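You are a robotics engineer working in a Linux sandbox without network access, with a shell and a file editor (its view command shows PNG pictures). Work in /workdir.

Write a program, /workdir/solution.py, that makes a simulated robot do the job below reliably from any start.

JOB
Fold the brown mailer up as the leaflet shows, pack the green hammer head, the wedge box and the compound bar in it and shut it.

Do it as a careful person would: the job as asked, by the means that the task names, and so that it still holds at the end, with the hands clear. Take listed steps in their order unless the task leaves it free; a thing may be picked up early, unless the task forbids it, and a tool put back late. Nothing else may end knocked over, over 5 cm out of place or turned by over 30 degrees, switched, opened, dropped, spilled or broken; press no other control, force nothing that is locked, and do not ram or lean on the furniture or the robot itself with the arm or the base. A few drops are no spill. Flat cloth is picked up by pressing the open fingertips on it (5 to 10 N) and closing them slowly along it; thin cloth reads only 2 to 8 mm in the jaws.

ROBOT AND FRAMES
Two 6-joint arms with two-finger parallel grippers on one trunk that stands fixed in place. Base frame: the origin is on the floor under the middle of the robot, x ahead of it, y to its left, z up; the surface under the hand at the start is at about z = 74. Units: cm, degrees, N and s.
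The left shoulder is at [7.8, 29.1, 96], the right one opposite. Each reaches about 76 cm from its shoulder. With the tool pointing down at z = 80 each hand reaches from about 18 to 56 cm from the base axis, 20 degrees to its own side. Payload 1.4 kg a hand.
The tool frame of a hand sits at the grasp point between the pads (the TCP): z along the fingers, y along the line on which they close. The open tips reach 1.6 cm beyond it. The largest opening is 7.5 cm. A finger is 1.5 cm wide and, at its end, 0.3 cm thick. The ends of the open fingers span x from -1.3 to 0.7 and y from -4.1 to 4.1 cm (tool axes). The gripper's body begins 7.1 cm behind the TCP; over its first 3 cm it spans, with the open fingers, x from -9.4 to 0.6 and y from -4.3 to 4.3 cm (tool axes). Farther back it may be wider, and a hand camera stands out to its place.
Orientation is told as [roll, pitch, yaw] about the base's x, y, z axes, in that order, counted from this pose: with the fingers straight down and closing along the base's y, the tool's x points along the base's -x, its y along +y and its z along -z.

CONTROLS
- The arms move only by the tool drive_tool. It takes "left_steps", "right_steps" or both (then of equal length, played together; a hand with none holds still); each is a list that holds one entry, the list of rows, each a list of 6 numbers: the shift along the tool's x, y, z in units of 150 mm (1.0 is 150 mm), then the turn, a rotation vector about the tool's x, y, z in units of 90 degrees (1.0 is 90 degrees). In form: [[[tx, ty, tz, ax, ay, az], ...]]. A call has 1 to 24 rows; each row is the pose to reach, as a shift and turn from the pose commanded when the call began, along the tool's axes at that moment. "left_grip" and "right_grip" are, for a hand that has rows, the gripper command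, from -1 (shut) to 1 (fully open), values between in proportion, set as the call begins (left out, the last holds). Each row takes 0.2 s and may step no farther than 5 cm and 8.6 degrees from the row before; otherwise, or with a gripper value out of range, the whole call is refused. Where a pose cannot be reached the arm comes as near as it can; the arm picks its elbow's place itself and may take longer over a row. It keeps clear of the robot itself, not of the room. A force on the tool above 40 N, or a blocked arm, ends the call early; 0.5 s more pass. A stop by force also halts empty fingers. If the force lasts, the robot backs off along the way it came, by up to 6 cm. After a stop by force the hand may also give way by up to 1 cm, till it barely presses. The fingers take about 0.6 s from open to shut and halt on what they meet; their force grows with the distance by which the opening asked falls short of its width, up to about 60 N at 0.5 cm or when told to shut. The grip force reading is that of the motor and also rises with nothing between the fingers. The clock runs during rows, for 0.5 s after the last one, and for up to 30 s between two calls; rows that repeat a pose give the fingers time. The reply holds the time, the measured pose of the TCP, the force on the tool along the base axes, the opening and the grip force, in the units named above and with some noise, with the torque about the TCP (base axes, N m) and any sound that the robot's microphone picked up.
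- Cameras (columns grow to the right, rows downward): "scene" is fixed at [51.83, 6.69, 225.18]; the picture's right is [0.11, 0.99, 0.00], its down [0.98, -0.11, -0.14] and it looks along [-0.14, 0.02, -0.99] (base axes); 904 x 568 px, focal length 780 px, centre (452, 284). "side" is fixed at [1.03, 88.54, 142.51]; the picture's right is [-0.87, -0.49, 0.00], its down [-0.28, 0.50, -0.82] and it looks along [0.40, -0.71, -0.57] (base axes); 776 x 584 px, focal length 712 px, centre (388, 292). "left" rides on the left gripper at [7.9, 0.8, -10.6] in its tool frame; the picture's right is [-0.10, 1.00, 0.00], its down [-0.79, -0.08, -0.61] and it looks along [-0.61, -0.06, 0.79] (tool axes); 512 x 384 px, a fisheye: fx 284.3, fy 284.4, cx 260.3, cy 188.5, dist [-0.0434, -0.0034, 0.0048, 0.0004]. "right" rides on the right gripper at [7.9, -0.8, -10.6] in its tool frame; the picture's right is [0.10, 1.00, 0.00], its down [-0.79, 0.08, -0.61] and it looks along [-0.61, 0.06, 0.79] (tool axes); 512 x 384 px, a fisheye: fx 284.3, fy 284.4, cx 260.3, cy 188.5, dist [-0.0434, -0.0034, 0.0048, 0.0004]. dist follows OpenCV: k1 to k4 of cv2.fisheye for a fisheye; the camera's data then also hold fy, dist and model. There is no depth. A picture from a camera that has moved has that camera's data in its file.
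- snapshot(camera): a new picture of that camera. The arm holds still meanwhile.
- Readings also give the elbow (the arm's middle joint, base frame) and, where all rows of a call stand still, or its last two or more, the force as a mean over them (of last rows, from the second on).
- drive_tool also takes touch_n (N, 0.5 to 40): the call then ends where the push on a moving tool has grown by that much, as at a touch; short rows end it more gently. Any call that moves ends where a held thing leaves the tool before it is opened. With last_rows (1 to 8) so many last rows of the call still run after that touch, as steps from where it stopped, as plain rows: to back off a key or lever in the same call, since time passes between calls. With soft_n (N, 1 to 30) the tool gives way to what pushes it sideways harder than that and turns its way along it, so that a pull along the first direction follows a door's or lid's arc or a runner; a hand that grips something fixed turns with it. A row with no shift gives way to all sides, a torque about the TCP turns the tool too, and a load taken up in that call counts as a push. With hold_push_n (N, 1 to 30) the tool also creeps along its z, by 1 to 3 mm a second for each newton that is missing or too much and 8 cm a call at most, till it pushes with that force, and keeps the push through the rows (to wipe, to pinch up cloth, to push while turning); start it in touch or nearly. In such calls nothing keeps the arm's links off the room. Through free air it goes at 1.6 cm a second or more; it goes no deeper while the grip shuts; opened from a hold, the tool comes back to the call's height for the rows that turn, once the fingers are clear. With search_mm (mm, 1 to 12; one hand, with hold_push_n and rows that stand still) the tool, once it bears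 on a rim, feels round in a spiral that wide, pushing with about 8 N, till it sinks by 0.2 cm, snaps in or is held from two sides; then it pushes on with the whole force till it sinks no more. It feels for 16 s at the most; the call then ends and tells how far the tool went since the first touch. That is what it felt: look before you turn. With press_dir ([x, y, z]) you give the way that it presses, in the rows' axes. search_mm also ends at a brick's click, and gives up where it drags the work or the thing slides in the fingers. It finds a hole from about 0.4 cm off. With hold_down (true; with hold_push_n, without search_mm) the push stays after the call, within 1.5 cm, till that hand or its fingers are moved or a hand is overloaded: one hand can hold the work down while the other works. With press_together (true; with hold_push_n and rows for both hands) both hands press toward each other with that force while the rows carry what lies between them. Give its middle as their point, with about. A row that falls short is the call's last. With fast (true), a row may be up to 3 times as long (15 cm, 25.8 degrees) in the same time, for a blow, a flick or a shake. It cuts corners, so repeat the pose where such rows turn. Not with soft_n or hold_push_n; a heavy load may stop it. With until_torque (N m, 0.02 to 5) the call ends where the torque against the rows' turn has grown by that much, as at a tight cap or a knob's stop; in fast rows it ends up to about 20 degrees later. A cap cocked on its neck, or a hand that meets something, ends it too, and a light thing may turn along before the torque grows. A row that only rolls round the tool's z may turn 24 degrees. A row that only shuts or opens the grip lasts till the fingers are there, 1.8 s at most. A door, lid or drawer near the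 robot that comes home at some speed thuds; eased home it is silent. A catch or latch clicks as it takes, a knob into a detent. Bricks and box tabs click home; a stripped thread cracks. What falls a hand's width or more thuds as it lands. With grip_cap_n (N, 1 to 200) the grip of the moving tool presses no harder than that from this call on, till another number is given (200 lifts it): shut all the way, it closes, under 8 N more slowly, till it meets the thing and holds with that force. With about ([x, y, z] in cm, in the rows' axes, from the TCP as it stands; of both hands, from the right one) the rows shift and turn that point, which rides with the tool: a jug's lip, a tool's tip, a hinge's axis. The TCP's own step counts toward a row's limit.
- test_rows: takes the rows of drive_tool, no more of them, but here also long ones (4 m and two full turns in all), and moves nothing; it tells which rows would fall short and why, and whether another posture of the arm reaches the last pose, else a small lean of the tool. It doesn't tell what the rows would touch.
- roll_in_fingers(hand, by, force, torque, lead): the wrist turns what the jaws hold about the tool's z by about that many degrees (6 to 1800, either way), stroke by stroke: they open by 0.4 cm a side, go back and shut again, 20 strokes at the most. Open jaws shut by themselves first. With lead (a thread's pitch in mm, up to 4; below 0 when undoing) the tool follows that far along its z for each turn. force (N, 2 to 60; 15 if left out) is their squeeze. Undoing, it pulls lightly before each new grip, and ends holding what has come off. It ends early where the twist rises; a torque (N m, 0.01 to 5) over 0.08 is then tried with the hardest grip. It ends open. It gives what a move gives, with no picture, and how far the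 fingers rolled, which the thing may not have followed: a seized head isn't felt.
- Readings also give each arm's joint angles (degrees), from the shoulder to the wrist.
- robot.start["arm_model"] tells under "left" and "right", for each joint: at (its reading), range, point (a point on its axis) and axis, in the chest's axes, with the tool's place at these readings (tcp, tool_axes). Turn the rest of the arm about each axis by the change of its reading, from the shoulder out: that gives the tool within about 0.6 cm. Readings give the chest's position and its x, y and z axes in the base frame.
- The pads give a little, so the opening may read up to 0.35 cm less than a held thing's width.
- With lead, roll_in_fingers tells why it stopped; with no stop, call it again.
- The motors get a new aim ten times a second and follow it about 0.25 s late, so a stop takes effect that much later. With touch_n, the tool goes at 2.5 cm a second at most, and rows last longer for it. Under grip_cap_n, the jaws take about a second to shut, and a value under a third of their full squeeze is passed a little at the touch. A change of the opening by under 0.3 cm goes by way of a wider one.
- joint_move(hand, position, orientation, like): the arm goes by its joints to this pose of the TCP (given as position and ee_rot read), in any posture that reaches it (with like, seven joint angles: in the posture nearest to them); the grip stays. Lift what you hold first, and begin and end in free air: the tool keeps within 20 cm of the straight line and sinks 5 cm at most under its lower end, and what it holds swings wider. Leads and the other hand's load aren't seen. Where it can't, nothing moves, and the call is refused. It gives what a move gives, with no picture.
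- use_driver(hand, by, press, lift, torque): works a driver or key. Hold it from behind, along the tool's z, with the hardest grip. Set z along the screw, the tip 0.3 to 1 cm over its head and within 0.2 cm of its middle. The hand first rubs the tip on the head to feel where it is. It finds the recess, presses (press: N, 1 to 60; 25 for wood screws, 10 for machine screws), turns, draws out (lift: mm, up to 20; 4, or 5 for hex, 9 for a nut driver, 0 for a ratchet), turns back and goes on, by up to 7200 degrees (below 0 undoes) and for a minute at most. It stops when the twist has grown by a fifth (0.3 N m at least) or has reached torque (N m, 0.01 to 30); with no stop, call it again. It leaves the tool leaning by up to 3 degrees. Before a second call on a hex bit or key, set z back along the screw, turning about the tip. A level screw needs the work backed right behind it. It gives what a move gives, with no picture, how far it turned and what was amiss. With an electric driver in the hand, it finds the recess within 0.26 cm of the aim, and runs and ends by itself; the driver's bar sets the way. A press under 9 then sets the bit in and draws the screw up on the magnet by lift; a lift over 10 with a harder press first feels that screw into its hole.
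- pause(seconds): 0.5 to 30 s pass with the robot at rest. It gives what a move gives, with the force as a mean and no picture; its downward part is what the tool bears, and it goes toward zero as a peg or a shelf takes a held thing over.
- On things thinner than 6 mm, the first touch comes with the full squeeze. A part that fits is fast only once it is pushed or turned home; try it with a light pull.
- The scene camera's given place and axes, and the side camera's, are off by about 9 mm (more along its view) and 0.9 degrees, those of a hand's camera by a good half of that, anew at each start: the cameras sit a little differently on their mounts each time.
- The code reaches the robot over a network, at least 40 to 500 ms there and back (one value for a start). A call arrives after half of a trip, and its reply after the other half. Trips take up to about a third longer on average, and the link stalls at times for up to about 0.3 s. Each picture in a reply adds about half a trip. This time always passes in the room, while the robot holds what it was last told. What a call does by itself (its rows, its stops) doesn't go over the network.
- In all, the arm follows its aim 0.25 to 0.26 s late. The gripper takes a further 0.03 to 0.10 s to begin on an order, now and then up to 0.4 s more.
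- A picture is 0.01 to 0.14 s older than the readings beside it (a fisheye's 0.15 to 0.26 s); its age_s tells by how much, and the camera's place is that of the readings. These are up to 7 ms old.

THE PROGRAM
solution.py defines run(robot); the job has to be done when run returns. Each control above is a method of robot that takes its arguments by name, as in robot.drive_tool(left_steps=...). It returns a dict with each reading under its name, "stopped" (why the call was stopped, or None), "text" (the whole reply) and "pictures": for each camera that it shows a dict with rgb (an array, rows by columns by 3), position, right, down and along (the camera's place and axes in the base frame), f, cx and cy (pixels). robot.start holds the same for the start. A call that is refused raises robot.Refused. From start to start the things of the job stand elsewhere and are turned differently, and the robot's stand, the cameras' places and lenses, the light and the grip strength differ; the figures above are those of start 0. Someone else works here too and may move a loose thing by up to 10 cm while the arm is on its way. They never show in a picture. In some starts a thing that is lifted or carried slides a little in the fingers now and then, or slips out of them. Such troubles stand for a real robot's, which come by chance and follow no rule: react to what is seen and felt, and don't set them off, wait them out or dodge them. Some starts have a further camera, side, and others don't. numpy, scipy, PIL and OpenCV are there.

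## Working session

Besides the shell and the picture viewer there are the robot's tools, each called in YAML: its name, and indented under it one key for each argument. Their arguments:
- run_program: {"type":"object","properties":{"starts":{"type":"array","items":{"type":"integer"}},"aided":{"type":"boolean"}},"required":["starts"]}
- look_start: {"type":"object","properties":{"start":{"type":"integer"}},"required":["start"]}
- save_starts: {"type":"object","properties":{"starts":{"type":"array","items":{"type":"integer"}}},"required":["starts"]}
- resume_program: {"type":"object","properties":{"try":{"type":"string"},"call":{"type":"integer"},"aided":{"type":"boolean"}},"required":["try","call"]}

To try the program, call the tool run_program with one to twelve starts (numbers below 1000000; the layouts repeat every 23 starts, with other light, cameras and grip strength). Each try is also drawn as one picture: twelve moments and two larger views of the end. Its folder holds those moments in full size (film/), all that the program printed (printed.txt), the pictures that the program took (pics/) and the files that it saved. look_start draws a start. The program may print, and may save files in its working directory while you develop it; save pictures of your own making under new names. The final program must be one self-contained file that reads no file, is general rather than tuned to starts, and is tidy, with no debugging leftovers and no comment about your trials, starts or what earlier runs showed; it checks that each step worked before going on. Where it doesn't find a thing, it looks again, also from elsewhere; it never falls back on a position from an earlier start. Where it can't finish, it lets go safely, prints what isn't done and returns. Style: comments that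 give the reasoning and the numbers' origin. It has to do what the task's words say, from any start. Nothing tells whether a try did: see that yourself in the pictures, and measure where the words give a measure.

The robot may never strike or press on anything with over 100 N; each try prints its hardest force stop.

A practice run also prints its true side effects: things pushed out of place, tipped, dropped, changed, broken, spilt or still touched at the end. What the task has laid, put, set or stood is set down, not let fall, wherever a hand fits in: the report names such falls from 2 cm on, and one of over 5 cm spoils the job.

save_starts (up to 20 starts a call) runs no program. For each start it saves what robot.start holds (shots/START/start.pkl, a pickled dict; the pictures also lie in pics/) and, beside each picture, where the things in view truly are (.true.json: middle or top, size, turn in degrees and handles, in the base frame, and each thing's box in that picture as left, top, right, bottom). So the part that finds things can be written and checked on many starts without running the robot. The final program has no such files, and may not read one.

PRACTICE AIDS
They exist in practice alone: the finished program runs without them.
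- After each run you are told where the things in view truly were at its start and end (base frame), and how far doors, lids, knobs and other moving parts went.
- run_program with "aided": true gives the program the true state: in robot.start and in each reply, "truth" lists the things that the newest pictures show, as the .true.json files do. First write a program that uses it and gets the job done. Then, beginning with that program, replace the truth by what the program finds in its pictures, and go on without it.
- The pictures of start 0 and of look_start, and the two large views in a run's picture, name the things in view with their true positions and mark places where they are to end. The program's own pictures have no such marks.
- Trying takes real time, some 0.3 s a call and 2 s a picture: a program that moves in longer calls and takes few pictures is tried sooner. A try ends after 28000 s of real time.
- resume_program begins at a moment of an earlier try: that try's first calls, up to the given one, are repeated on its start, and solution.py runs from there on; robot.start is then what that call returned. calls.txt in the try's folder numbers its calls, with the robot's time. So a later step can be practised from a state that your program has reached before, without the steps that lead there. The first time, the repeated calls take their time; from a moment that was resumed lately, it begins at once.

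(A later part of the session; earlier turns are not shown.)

```bash
cd /workdir && ls && wc -l src/*.py *.py && cat src/arm.py
```

```text
cal1.pkl
cal1.py
cal2.py
cal3.py
cal4.pkl
cal4.py
dry.py
e1.py
e2.py
e3.py
e_front.py
e_lib.py
gapl.py
geo0.py
lg.py
mk0.py
pics
plan.py
runs
self1.py
self2.py
selfmodel.pkl
shots
show.py
solution.py
src
start0
stiff.py
t.py
tools.py
twin.py
v
  127 src/arm.py
   50 src/dev0.py
   29 src/gap.py
   67 src/kin.py
   57 cal1.py
   43 cal2.py
   33 cal3.py
   28 cal4.py
   17 dry.py
   28 e1.py
   40 e2.py
   22 e3.py
   44 e_front.py
   59 e_lib.py
   17 gapl.py
   20 geo0.py
    5 lg.py
   12 mk0.py
   40 plan.py
   24 self1.py
   43 self2.py
   15 show.py
  356 solution.py
   20 stiff.py
    9 t.py
   22 tools.py
  143 twin.py
 1370 total


UP = np.array([0.0, 0.0, 1.0])
RAD = np.pi / 180
TABLE = 74.0
OTHER = {"left": "right", "right": "left"}
TIP = {"left": np.array([-0.1, 0, 1.45]), "right": np.array([-0.1, 0, 1.58])}
STIFFNESS = np.array([72, 72, 72, 13, 12, 10]) * RAD
SAG = np.array([0, 0.04, 0.04, 0.3, 0.3, 0])


def unit(v):
    v = np.asarray(v, float)
    return v / np.linalg.norm(v)


def spin(rotvec):
    angle = np.linalg.norm(rotvec)
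    return turn(rotvec, angle) if angle > 1e-9 else np.eye(3)


def rotvec(R):
    return Rotation.from_matrix(R).as_rotvec(degrees=True)


def sag(hand, q):
    p, R, P, A = chain(hand, q)
    masses = [(1.4, (P[1] + P[2]) / 2), (1.0, (P[2] + P[3]) / 2), (0.45, 0.2 * P[3] + 0.8 * P[4] + 5 * SIGN[hand] * A[4]),
              (0.4, P[5]), (0.7, p + R @ [-4.2, 0, -9.5])]
    torque = np.zeros(6)
    for k, (m, c) in enumerate(masses, 2):
        r = c - P[:k]
        torque[:k] += 0.0981 * m * (r[:, 0] * A[:k, 1] - r[:, 1] * A[:k, 0])
    return SAG * torque


class Arm:
    def __init__(self, hand):
        self.hand = hand
        self.fix = np.zeros(17)
        self.foot = np.array([6, 30 * SIGN[hand], 91.9])
        self.order = None

    def real(self, p, R):
        q = joints_for(self.hand, p, R)
        p, R, _, _ = chain(self.hand, q + self.fix[:6] + sag(self.hand, q))
        B = spin([*self.fix[15:17], 0])
        return self.foot + self.fix[12:15] + B @ (p - self.foot), B @ R

    def read(self, p, R, push=None):
        B = spin([*self.fix[15:17], 0]).T
        q = joints_for(self.hand, self.foot + B @ (p - self.foot - self.fix[12:15]), B @ R)
        if q is None:
            raise ValueError(f"out of reach {self.hand} {p}")
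        q = q - self.fix[:6] - sag(self.hand, q)
        if push is not None:
            p, R, P, A = chain(self.hand, q)
            q = q + (np.cross(A, p + R @ TIP[self.hand] - P) @ push[:3] + A @ push[3:]) / 100 / STIFFNESS
        if (q < Q_LOW).any() or (q > Q_HIGH).any():
            raise ValueError(f"LIMIT {self.hand} {p.round(1)} {q.round(0)}")
        return chain(self.hand, q)[:2]


class Rig:
    def __init__(self, robot):
        self.robot = robot
        self.last = robot.start
        self.arm = {h: Arm(h) for h in SIGN}
        for h in SIGN:
            self.arm[h].order = self.reading(h)

    def reading(self, h):
        return np.array(self.last[h + "_position"]), from_rpy(self.last[h + "_ee_rot"])

    def tip(self, h):
        p, R = self.arm[h].real(*self.reading(h))
        return p + R @ TIP[h], R

    def aim(self, h):
        return self.arm[h].aim

    def load(self, h):
        q = joints_for(h, *self.reading(h))
        p, R, P, A = chain(h, q)
        J = np.c_[np.cross(A, p + R @ TIP[h] - P), A] / 100
        return np.linalg.lstsq(J[:, :3] / STIFFNESS[:, None] ** 0.5, (joints_for(h, *self.arm[h].order) - q) * STIFFNESS ** 0.5, rcond=None)[0]

    def jump(self, h, pose):
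        p, R = self.arm[h].read(pose[0] - pose[1] @ TIP[h], pose[1])
        self.last = self.robot.joint_move(hand=h, position=p.tolist(), orientation=to_rpy(R).tolist())
        self.arm[h].order = p, R
        self.arm[h].aim = (*pose[:2], np.zeros(3))

    def move(self, paths, step=2.0, width=None, rest=0, **options):
        paths = {h: [(p, R, np.r_[F, 0, 0, 0][:6]) for p, R, F in [self.aim(h), *path]] for h, path in paths.items()}
        poses = {h: [] for h in paths}
        for k in range(1, max(map(len, paths.values()))):
            legs = {h: (path[min(k - 1, len(path) - 1)], path[min(k, len(path) - 1)]) for h, path in paths.items()}
            n = max(max(np.linalg.norm(b[0] - a[0]) / step, np.linalg.norm(rotvec(b[1] @ a[1].T)) / 7.5 + np.linalg.norm((b[2] - a[2]) / [6, 6, 6, 30, 30, 30])) for a, b in legs.values())
            n = max(1, int(np.ceil(n - 0.05)))
            for h, (a, b) in legs.items():
                w = rotvec(b[1] @ a[1].T)
                for t in np.arange(1, n + 1) / n:
                    R = spin(w * t) @ a[1]
                    poses[h].append(self.arm[h].read(a[0] + t * (b[0] - a[0]) - R @ TIP[h], R, a[2] + t * (b[2] - a[2])))
                self.arm[h].aim = b
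        for h in poses:
            poses[h] += [poses[h][-1] if poses[h] else self.arm[h].order] * rest
        count = max(map(len, poses.values()))
        for first in range(0, count, 24):
            call = dict(options)
            for h in poses:
                p0, R0 = self.arm[h].order
                part = poses[h][first:first + 24]
                call[h + "_steps"] = [[np.r_[R0.T @ (p - p0) / 15, rotvec(R0.T @ R) / 90].tolist() for p, R in part]]
                self.arm[h].order = part[-1]
                w = width.get(h) if isinstance(width, dict) else width
                if w is not None:
                    call[h + "_grip"] = w / 3.75 - 1
            self.last = self.robot.drive_tool(**call)
            if self.last["stopped"] or "out of reach" in self.last["text"]:
                raise RuntimeError(self.last["stopped"])
                for h in poses:
                    self.arm[h].order = self.reading(h)
                    self.arm[h].aim = (*self.tip(h), np.zeros(3))
                return False
        return True
```

```bash
cd /workdir && cat src/kin.py src/gap.py src/dev0.py e_lib.py e3.py mk0.py
```

```text
import numpy as np
from scipy.spatial.transform import Rotation

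DOWN = np.diag([-1.0, 1.0, -1.0])
SIGN = {"left": 1.0, "right": -1.0}
Q_LOW = np.array([-148.0, -88, 2, -88, 2, -118])
Q_HIGH = np.array([173.0, 118, 175, 88, 178, 118])
Q_HOME = np.array([0.0, 0, 90, 0, 90, 0])


def turn(axis, degrees):
    axis = np.asarray(axis, float)
    x, y, z = axis / np.linalg.norm(axis)
    k = np.array([[0, -z, y], [z, 0, -x], [-y, x, 0]])
    a = np.radians(degrees)
    return np.eye(3) + np.sin(a) * k + (1 - np.cos(a)) * k @ k


def from_rpy(rpy):
    return Rotation.from_euler("xyz", rpy, degrees=True).as_matrix() @ DOWN


def to_rpy(R):
    return Rotation.from_matrix(R @ DOWN).as_euler("xyz", degrees=True)


def chain(hand, q):
    s = SIGN[hand]
    y = 30 * s
    points = np.array([[6, y, 91.9], [8, y, 96], [8, y, 122.4], [32.5, y, 128.4], [39.9, y, 128.4], [43.43, y, 128.4]])
    axes = np.array([[0, 0, -s], [0, 1, 0], [0, 1, 0], [0, 1, 0], [0, 0, s], [-s, 0, 0]])
    R, t = np.eye(3), np.zeros(3)
    P, A = [], []
    for p, a, d in zip(points, axes, np.asarray(q) - Q_HOME):
        P.append(R @ p + t)
        A.append(R @ a)
        r = turn(a, d)
        t = t + R @ (p - r @ p)
        R = R @ r
    return R @ [56.53, y, 124.0] + t, R @ np.array([[0, 0, 1.0], [0, 1, 0], [-1, 0, 0]]), np.array(P), np.array(A)


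def joints_for(hand, p, R):
    s = SIGN[hand]
    w = p - R @ [4.4, 0, 16.63] - [6, 30 * s, 96]
    az = np.degrees(np.arctan2(w[1], w[0]))
    M = turn([0, 0, 1], -az) @ R
    z = M[:, 2]
    swing = np.degrees(np.arcsin(np.clip(z[1], -1, 1)))
    pitch = np.degrees(np.arctan2(-z[2], z[0]))
    N = turn([0, 0, 1], -swing) @ turn([0, 1, 0], -pitch) @ M
    roll = np.degrees(np.arctan2(N[2, 1], N[1, 1]))
    r = np.hypot(w[0], w[1]) - 2 - 7.4 * np.cos(np.radians(pitch))
    h = w[2] + 7.4 * np.sin(np.radians(pitch))
    a, b, d = 26.4, np.hypot(24.5, 6), np.hypot(r, h)
    if d >= a + b or d < 2:
        return None
    q2 = 90 - np.degrees(np.arctan2(h, r) + np.arccos((a * a + d * d - b * b) / (2 * a * d)))
    q3 = 180 - np.degrees(np.arccos((a * a + b * b - d * d) / (2 * a * b)) - np.arctan2(6, 24.5))
    return np.array([-s * az, q2, q3, pitch - q2 - q3 + 90, 90 + s * swing, -s * roll])


def margin(hand, p, R):
    q = joints_for(hand, p, R)
    if q is None:
        return -99.0
    return min((q - Q_LOW).min(), (Q_HIGH - q).min(), q[2] - 20)

CAP=[(0,[0,1,1.3],[-1,4,-7],.5),(0,[0,-1,1.3],[-1,-4,-7],.5),(0,[0,1,1.3],[-9,4,-5.5],.5),(0,[0,-1,1.3],[-9,-4,-5.5],.5),
(0,[-8.4,2.7,-8.2],[-8.4,-2.7,-8.2],1.7),(0,[-1,2.8,-8.6],[-1,-2.8,-8.6],1.7),(0,[-4.6,0,-10],[-4.6,0,-15],3.1),(0,[9,1,-12],[9,-1,-12],1.6),(0,[0,0,-12],[8,0,-12],.7),
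(1,[2,0,-1],[0,0,2],2.9),(2,[5.2,0,4.3],[7.6,0,7.3],3.6),(2,[2.1,0,3.9],[7.4,0,3.5],2.35),(2,[.4,-1.8,.5],[.4,1.8,.5],3.6),(3,[5,0,3.4],[25.2,0,.3],4.06),(4,[0,0,0],[26,0,0],5.2)]
LK=np.array([c[0] for c in CAP]);CX=np.array([[*c[1],*c[2],c[3]] for c in CAP],float)
def caps(h,q):
    p,R,P,A=chain(h,q);s=SIGN[h]
    def fr(a,b,y):
        x=(b-a)/np.linalg.norm(b-a);return np.stack([x,y,np.cross(x,y)],1)
    x5=R[:,2];z5=A[4]*s
    F=[(p,R),(P[4],np.stack([x5,np.cross(z5,x5),z5],1)),(P[3],fr(P[3],P[4],A[3])),(P[2],fr(P[2],P[3],A[3])),(P[1],fr(P[1],P[2],A[3]))]
    o=np.array([F[k][0] for k in LK]);M=np.array([F[k][1] for k in LK])
    return o+np.einsum('kij,kj->ki',M,CX[:,:3]),o+np.einsum('kij,kj->ki',M,CX[:,3:6])
def segd(a,b,c,d):
    u=b-a;v=d-c;w=a-c;A=(u*u).sum(-1)+1e-9;B=(u*v).sum(-1);C=(v*v).sum(-1)+1e-9;D=(u*w).sum(-1);E=(v*w).sum(-1)
    s=np.clip((B*E-C*D)/(A*C-B*B+1e-9),0,1);t=np.clip((B*s+E)/C,0,1);s=np.clip((B*t-D)/A,0,1)
    return np.linalg.norm(w+s[...,None]*u-t[...,None]*v,axis=-1)
def gaps(Q):
    (a,b),(c,d)=E=[caps(h,Q[h]) for h in SIGN];r=CX[:,6]
    g=segd(a[:,None],b[:,None],c[None],d[None])-r[:,None]-r;hh=np.outer(LK==0,LK==0)
    out={'arm':g[~hh].min(),'hand':g[hh].min()}
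    for h,(a,b) in zip(SIGN,E):
        p=(a+np.linspace(0,1,5)[:,None,None]*(b-a))[:,:-2]
        g1=np.hypot(np.maximum(p[...,0]-16,0),np.maximum(p[...,2]-89.2,0));g2=np.hypot(p[...,0]+1,p[...,1])-3
        g3=np.sqrt((p[...,0]-5)**2+(abs(p[...,1])-30)**2+np.maximum(abs(p[...,2]-90)-6,0)**2)-6
        own=(segd(a[:9,None],b[:9,None],a[None,-2:],b[None,-2:])-r[:9,None]-r[-2:]).min()
        out['body'+h[0]]=min((np.minimum(np.minimum(g1,g2),g3)-r[:-2]).min(),own+2)
        out['lim'+h[0]]=min((Q[h]-Q_LOW).min(),(Q_HIGH-Q[h]).min())
    return out

import pickle,time
np.set_printoptions(precision=2,suppress=True,linewidth=200)
def ori(z,x):
    z=unit(z);x=unit(np.array(x,float)-z*(z@np.array(x,float)));return np.stack([x,np.cross(z,x),z],1)
def lean(az,tilt,xaz):
    "tool tilted so that it points towards azimuth az; camera side towards xaz"
    return turn([np.sin(az*RAD),-np.cos(az*RAD),0],tilt)@turn(UP,xaz-180)@DOWN
class Dev(Rig):
    def __init__(s,robot):
        super().__init__(robot);s.ang={};s.ims=[]
        s.twin=not isinstance(robot,Spy)
        if s.twin: SAG[:]=0;TIP['left'][2]=TIP['right'][2]=1.55
        c=robot.snapshot(camera='scene')['pictures']['scene']['position']
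        s.n=min(FIXES,key=lambda n:np.linalg.norm(np.array(FIXES[n]['cam'])-c))
        for h in SIGN: s.arm[h].fix=np.array(FIXES[s.n][h])*(not s.twin);s.arm[h].aim=(*s.tip(h),np.zeros(3))
        s.look(None)
    def look(s,tag,cams=('scene','side'),keep=('side',)):
        seen={}
        for c in cams:
            r=s.robot.snapshot(camera=c)
            if tag and c in keep: s.ims.append((tag,c,r['pictures'][c],s.c))
            for t in r['truth']:
                if t['name']=='brown mailer': s.c=np.array([*t['centre'][:2],TABLE]);s.yaw=t['yaw'];s.B=turn(UP,t['yaw']);s.tilt=t['tilt']
                elif 'now' in t: seen[''.join(w[0] for w in t['name'].split()[2:])]=t['now']
        s.ang.update(seen)
        if tag: print(tag,'t',s.last['clock'],s.c[:2],s.yaw,s.tilt,' '.join('%s=%g'%(k,v) for k,v in sorted(seen.items()) if abs(v)>.9),'\n      '+s.robot.report() if s.twin else '')
    def P(s,p,R,F=(0,0,0)): return s.c+s.B@np.array(p,float),s.B@R,(np.reshape(F,(-1,3))@s.B.T).ravel()
    def go(s,h,pts,R=None,say=None,F=(0,0,0),**kw):
        s.move({h:[s.P(p,R,F) if R is not None else s.P(*p) for p in pts]},**kw)
        if say: print('  ',say,h[0],'aim',s.B.T@(s.aim(h)[0]-s.c),'tip',s.B.T@(s.tip(h)[0]-s.c),'F',s.B.T@s.last[h+'_ft_force'],s.last[h+'_gripper_width'])
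    def say(s,tag,*hs):
        for h in hs: print('  ',tag,h[0],'aim',s.B.T@(s.aim(h)[0]-s.c),'tip',s.B.T@(s.tip(h)[0]-s.c),'dR',s.B.T@rotvec(s.tip(h)[1]@s.aim(h)[1].T),'F',s.B.T@s.last[h+'_ft_force'],s.last[h+'_gripper_width'])
    def save(s): pickle.dump(s.ims,open('ims.pkl','wb'))
class Spy:
    def __init__(s,robot): s.r=robot;s.start=robot.start;s.Refused=robot.Refused;s.log=[]
    def __getattr__(s,name):
        def f(**kw):
            r=getattr(s.r,name)(**kw)
            s.log.append((name,kw,{k:v for k,v in r.items() if k!='pictures'}))
            for l in r['text'].split('\n'):
                if l and not l.startswith(('left_','right_','chest','clock','taken')) and 'joints allow' not in l and 'stops so far' not in l: print('   >>',l[:260])
            return r
        return f
def run(robot):
    spy=Spy(robot);d=Dev(spy)
    try: exp(d)
    except Exception as e:
        import traceback;print('FAIL',repr(e)[:200],[(f.name,f.lineno) for f in traceback.extract_tb(e.__traceback__)]);d.look('fail')
    finally: d.save();pickle.dump(spy.log,open('log.pkl','wb'))
A=lambda *a:np.array(a,float)
Z=np.zeros(3);L,Rt='left','right'
def park(d,h): d.jump(h,(A(28,36*SIGN[h],96),DOWN))
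def natural(h,p):
    r=p[:2]-[6,30*SIGN[h]];az=np.degrees(np.arctan2(r[1],r[0]))
    return lean(az,np.clip((np.linalg.norm(r)-40)*1.6,0,45),az+180)
SPOTS=[A(s*u,v,.3) for s in(1,-1) for u,v in((21,0),(14,0),(12.5,9.5),(12.5,-9.5),(3,-10),(5,0),(3,12),(3,20),(11,20),(4,27))]
def drag(d,c,yaw):
  for stroke in range(6):
    dy=(yaw-d.yaw+180)%360-180;dc=A(*c,74)-d.c
    if abs(dy)<4 and np.linalg.norm(dc)<1.2: return
    f=1/np.ceil(abs(dy)/60+1e-6);T=np.linspace(0,1,int(abs(dy)*f/10)+3)*f
    at=lambda p,t:d.c+dc*t+turn(UP,d.yaw+dy*t)@p
    Q={h:[(p,[joints_for(h,x+3*UP,natural(h,x)) for x in(at(p,0),at(p,f/2),at(p,f))]) for p in SPOTS if min(at(p,t)[0] for t in T)>28] for h in SIGN}
    Q={h:[(p,q) for p,q in Q[h] if all(x is not None for x in q)] for h in SIGN}
    sc,pl,pr=max(((min(3.5,min(min(gaps({L:x,Rt:y}).values()) for x,y in zip(a,b)))+np.linalg.norm(p-q)/20,p,q) for p,a in Q[L] for q,b in Q[Rt] if at(p,f/2)[1]>at(q,f/2)[1]+15),key=lambda x:x[0])
    P={L:pl,Rt:pr};pose=lambda h,t,z=0,F=0:(at(P[h],t)+z*UP,natural(h,at(P[h],t)),-F*UP)
    for h in SIGN: d.jump(h,pose(h,0,5))
    d.move({h:[pose(h,0,1),pose(h,0),pose(h,0,0,4)] for h in SIGN},width=0)
    d.say('pressed',L,Rt)
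    pull=lambda h,t:(*pose(h,t)[:2],5*(.5*unit(at(P[h],t+.01)-at(P[h],t))-UP))
    d.move({h:[pull(h,t) for t in T] for h in SIGN},step=1.5);d.say('dragged',L,Rt)
    d.move({h:[pose(h,f),pose(h,f,8)] for h in SIGN},step=3);d.look('drag')
def press(d,h,p,R,F=15,w=0):
    p=A(*p,.3);d.move({h:[d.P(p+UP,R),d.P(p,R),d.P(p,R,-F*UP)]},width=w);return p,R,-F*UP

def nip(d,h,H,out,W,xaz,to=35,N=18,cap=10,cap2=10,slack=.9,pitch=0):
    out=unit(out);ax=np.cross(out,UP);w=min(7.5,W+slack);R0=lean(0,0,xaz);R0=turn(R0[:,1],pitch)@R0;I=A(*H,.28)-out*.4
    def P(a,F=0,s=1,z=0):
        M=turn(ax,a-2.2);r=M@out*w/2;f=-F*UP
        return d.c+d.B@(I+r+z*UP+off),d.B@M@R0,np.r_[d.B@f,d.B@np.cross(-r*(2*s-1),f)]
    off=Z;d.jump(h,P(0,z=6))
    for k in range(2):
        w=min(7.5,W+slack);off=Z;d.move({h:[P(0,z=.8)]},width=w,grip_cap_n=200)
        off=d.B.T@(d.aim(h)[0]-d.tip(h)[0])*[1,1,0]
        d.move({h:[P(0),P(0,N,.77)]},step=.5)
        d.move({h:[P(0,N,s) for s in(.8,.82,.85,.9)]},width=W-1,grip_cap_n=cap);w=d.last[h+'_gripper_width']
        d.move({h:[P(a,N,1.05) for a in(1,2,3,4,6,9)]});print('  nip',w,d.last[h+'_gripper_width'],d.last['clock'])
        if d.last[h+'_gripper_width']>W-.7: break
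        w=W+slack;d.move({h:[P(7,z=1),P(0,z=1)]},width=min(w,7.5));d.look('miss')
    else: d.move({h:[P(0,z=5)]});return
    d.move({h:[]},width=W-1,grip_cap_n=cap2,rest=1)
    for b in range(12,to+1,6): d.move({h:[P(a,N,1.05) for a in(b-1,b+1,b+3)]});print('   ',b+3,d.last[h+'_gripper_width'],d.last[h+'_grip_force'],end='')
    w=min(7.5,W+slack);d.move({h:[P(b,N,1.05),P(b/2,N*.7),P(8,6)]},width=w,grip_cap_n=200);d.move({h:[P(8),P(8,z=5)]},step=3)
def finger(p,R,F,y):
    r=R[:,1]*y;return A(*p)-r,R,np.r_[F,np.cross(r,F)]
def sweep(d,h,name,s,P,a0,series,bias=0,y=0):
    F=Z
    for to,t in series:
        n=int(abs(to-a0)/22)+1 if to>a0 else 1
        for k in range(n):
            a1=a0+(to-a0)/(n-k);nrm=lambda a:A(0,-s*np.sin(a*RAD),np.cos(a*RAD))
            f=np.clip(nrm(a0)@d.B.T@d.load(h),0,14)*(to>=a0)
            d.go(h,[finger(*P(a),f*nrm(a)-(to>a0)*bias*nrm(a-90),y) for a in np.linspace(a0,a1,int(abs(a1-a0)/12)+2)[1:]]);a0=a1
        if t: d.last=d.robot.pause(seconds=t)
        d.ang.pop(name,0);d.look(None,cams=('side',))
        if name not in d.ang: d.look(None,cams=('scene',L))
        print('  ',to,name,d.ang.get(name),d.ang.get('l'),'ff %.1f'%f,'F',d.B.T@d.last[h+'_ft_force'],'dp',d.B.T@(d.tip(h)[0]-d.aim(h)[0]))
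def l2(tv,tu,x): return turn([1,0,0],tv)@turn([0,1,0],tu)@lean(0,0,x)
def front(d):
    nip(d,Rt,(5,-6.15),(0,-1,0),6.7,0,30,cap2=17);d.look('nipped')
    R=l2(22,25,0);y=3.5*np.sign(-R[1,1]);d.go(Rt,[finger((7,-14,4),R,Z,y)],width=7)
    Rh=l2(0,-35,180);d.jump(L,d.P(A(-3,0,6),Rh));press(d,L,(-3,0),Rh,18)
    def P(a):
        r=np.interp(a,[60,90],[6.7,5.7]);return A(7,-6.15-r*np.cos(a*RAD),.14+r*np.sin(a*RAD)-np.interp(a,[60,90,130],[1.,0,-.2])),R
    for k in range(3):
        d.go(Rt,[finger(p,R,F,y) for p,F in(((7,-14,4),Z),((7,-14,.4),Z),((7,-13.8,.2),-3*UP),((7,-12.7,.2),A(0,4,-3)))],say='down');d.go(Rt,[finger(*P(a),A(0,g,f),y) for a,g,f in((10,7,-1),(15,8,2),(22,8,4),(30,8,5),(38,8,4.5),(45,8,4))],say='in');d.look('in')
        if d.ang['fw']>25: break
    sweep(d,Rt,'fw',-1,P,45,[(60,0),(90,0),(40,0),(110,0),(55,0),(120,10),(60,0),(135,0),(70,0)],2,y);d.look('front')
def back(d):
    nip(d,Rt,(9.2,20),(1,0,0),5.8,-90,30,pitch=-24);d.look('r wing')
    R=lean(165,60,-105);d.jump(Rt,d.P(A(18,20,9),R))
    Rh=l2(0,-35,180);d.jump(L,d.P(A(-3,1,6),Rh));press(d,L,(-3,1),Rh,18)
    def P(a,u=7,r=7.5): return A(u,6.15+r*np.cos(a*RAD)+.6*np.sin(a*RAD),.14+r*np.sin(a*RAD)-.4*np.cos(a*RAD)),R
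    d.go(Rt,[(17,20,3),(16.5,20,.2)],R,width=0,say='down');d.go(Rt,[((13.5,20,.2),R,Z),(*P(6,12,13.8),A(-2,0,1)),(*P(14,9,13.5),A(-3,0,2.5)),(*P(22,7,12),A(-3,-2,3)),(*P(30),A(0,-6,3))],step=1,say='in');d.look('in')
    sweep(d,Rt,'bw',1,P,30,[(60,0),(90,0),(40,0)]);d.look('back')
    Rs=l2(0,-40,180);d.go(L,[((-3,1,.3),Rh),((-3,0,2),Rh),((-15,0,2),Rs)],step=3);press(d,L,(-15,0),Rs,18)
    sweep(d,Rt,'bw',1,P,40,[(90,0),(120,0),(70,0),(135,0),(80,0)]);d.look('back')
def exp(d):
    park(d,L);park(d,Rt)
    back(d) if d.c[0]<40 else front(d)
import pickle,numpy as np,sys
from tools import start
Z=pickle.load(open('cal4.pkl','rb'))
ALL={}
for s in (6,7,18):
  fix={}
  for h in('left','right'):
    z=Z['runs/004_start%d'%s,h];f=np.r_[z[:6]*2,z[6:12]/2,z[12:17]]
    f[1:5]+=(z[17:21]*[.2,.2,1,1]-[.04,.04,.3,.3])*[8,5,.4,0];f[3]+=.06
    fix[h]=f.round(3).tolist()
  fix['cam']=list(map(float,start(s)['pictures']['scene']['position']));ALL[s]=fix
open('solution.py','w').write(''.join(open(f).read() for f in['src/kin.py','src/arm.py','src/gap.py','src/dev0.py']+sys.argv[1:])+'\nFIXES=%r\n'%ALL)
```

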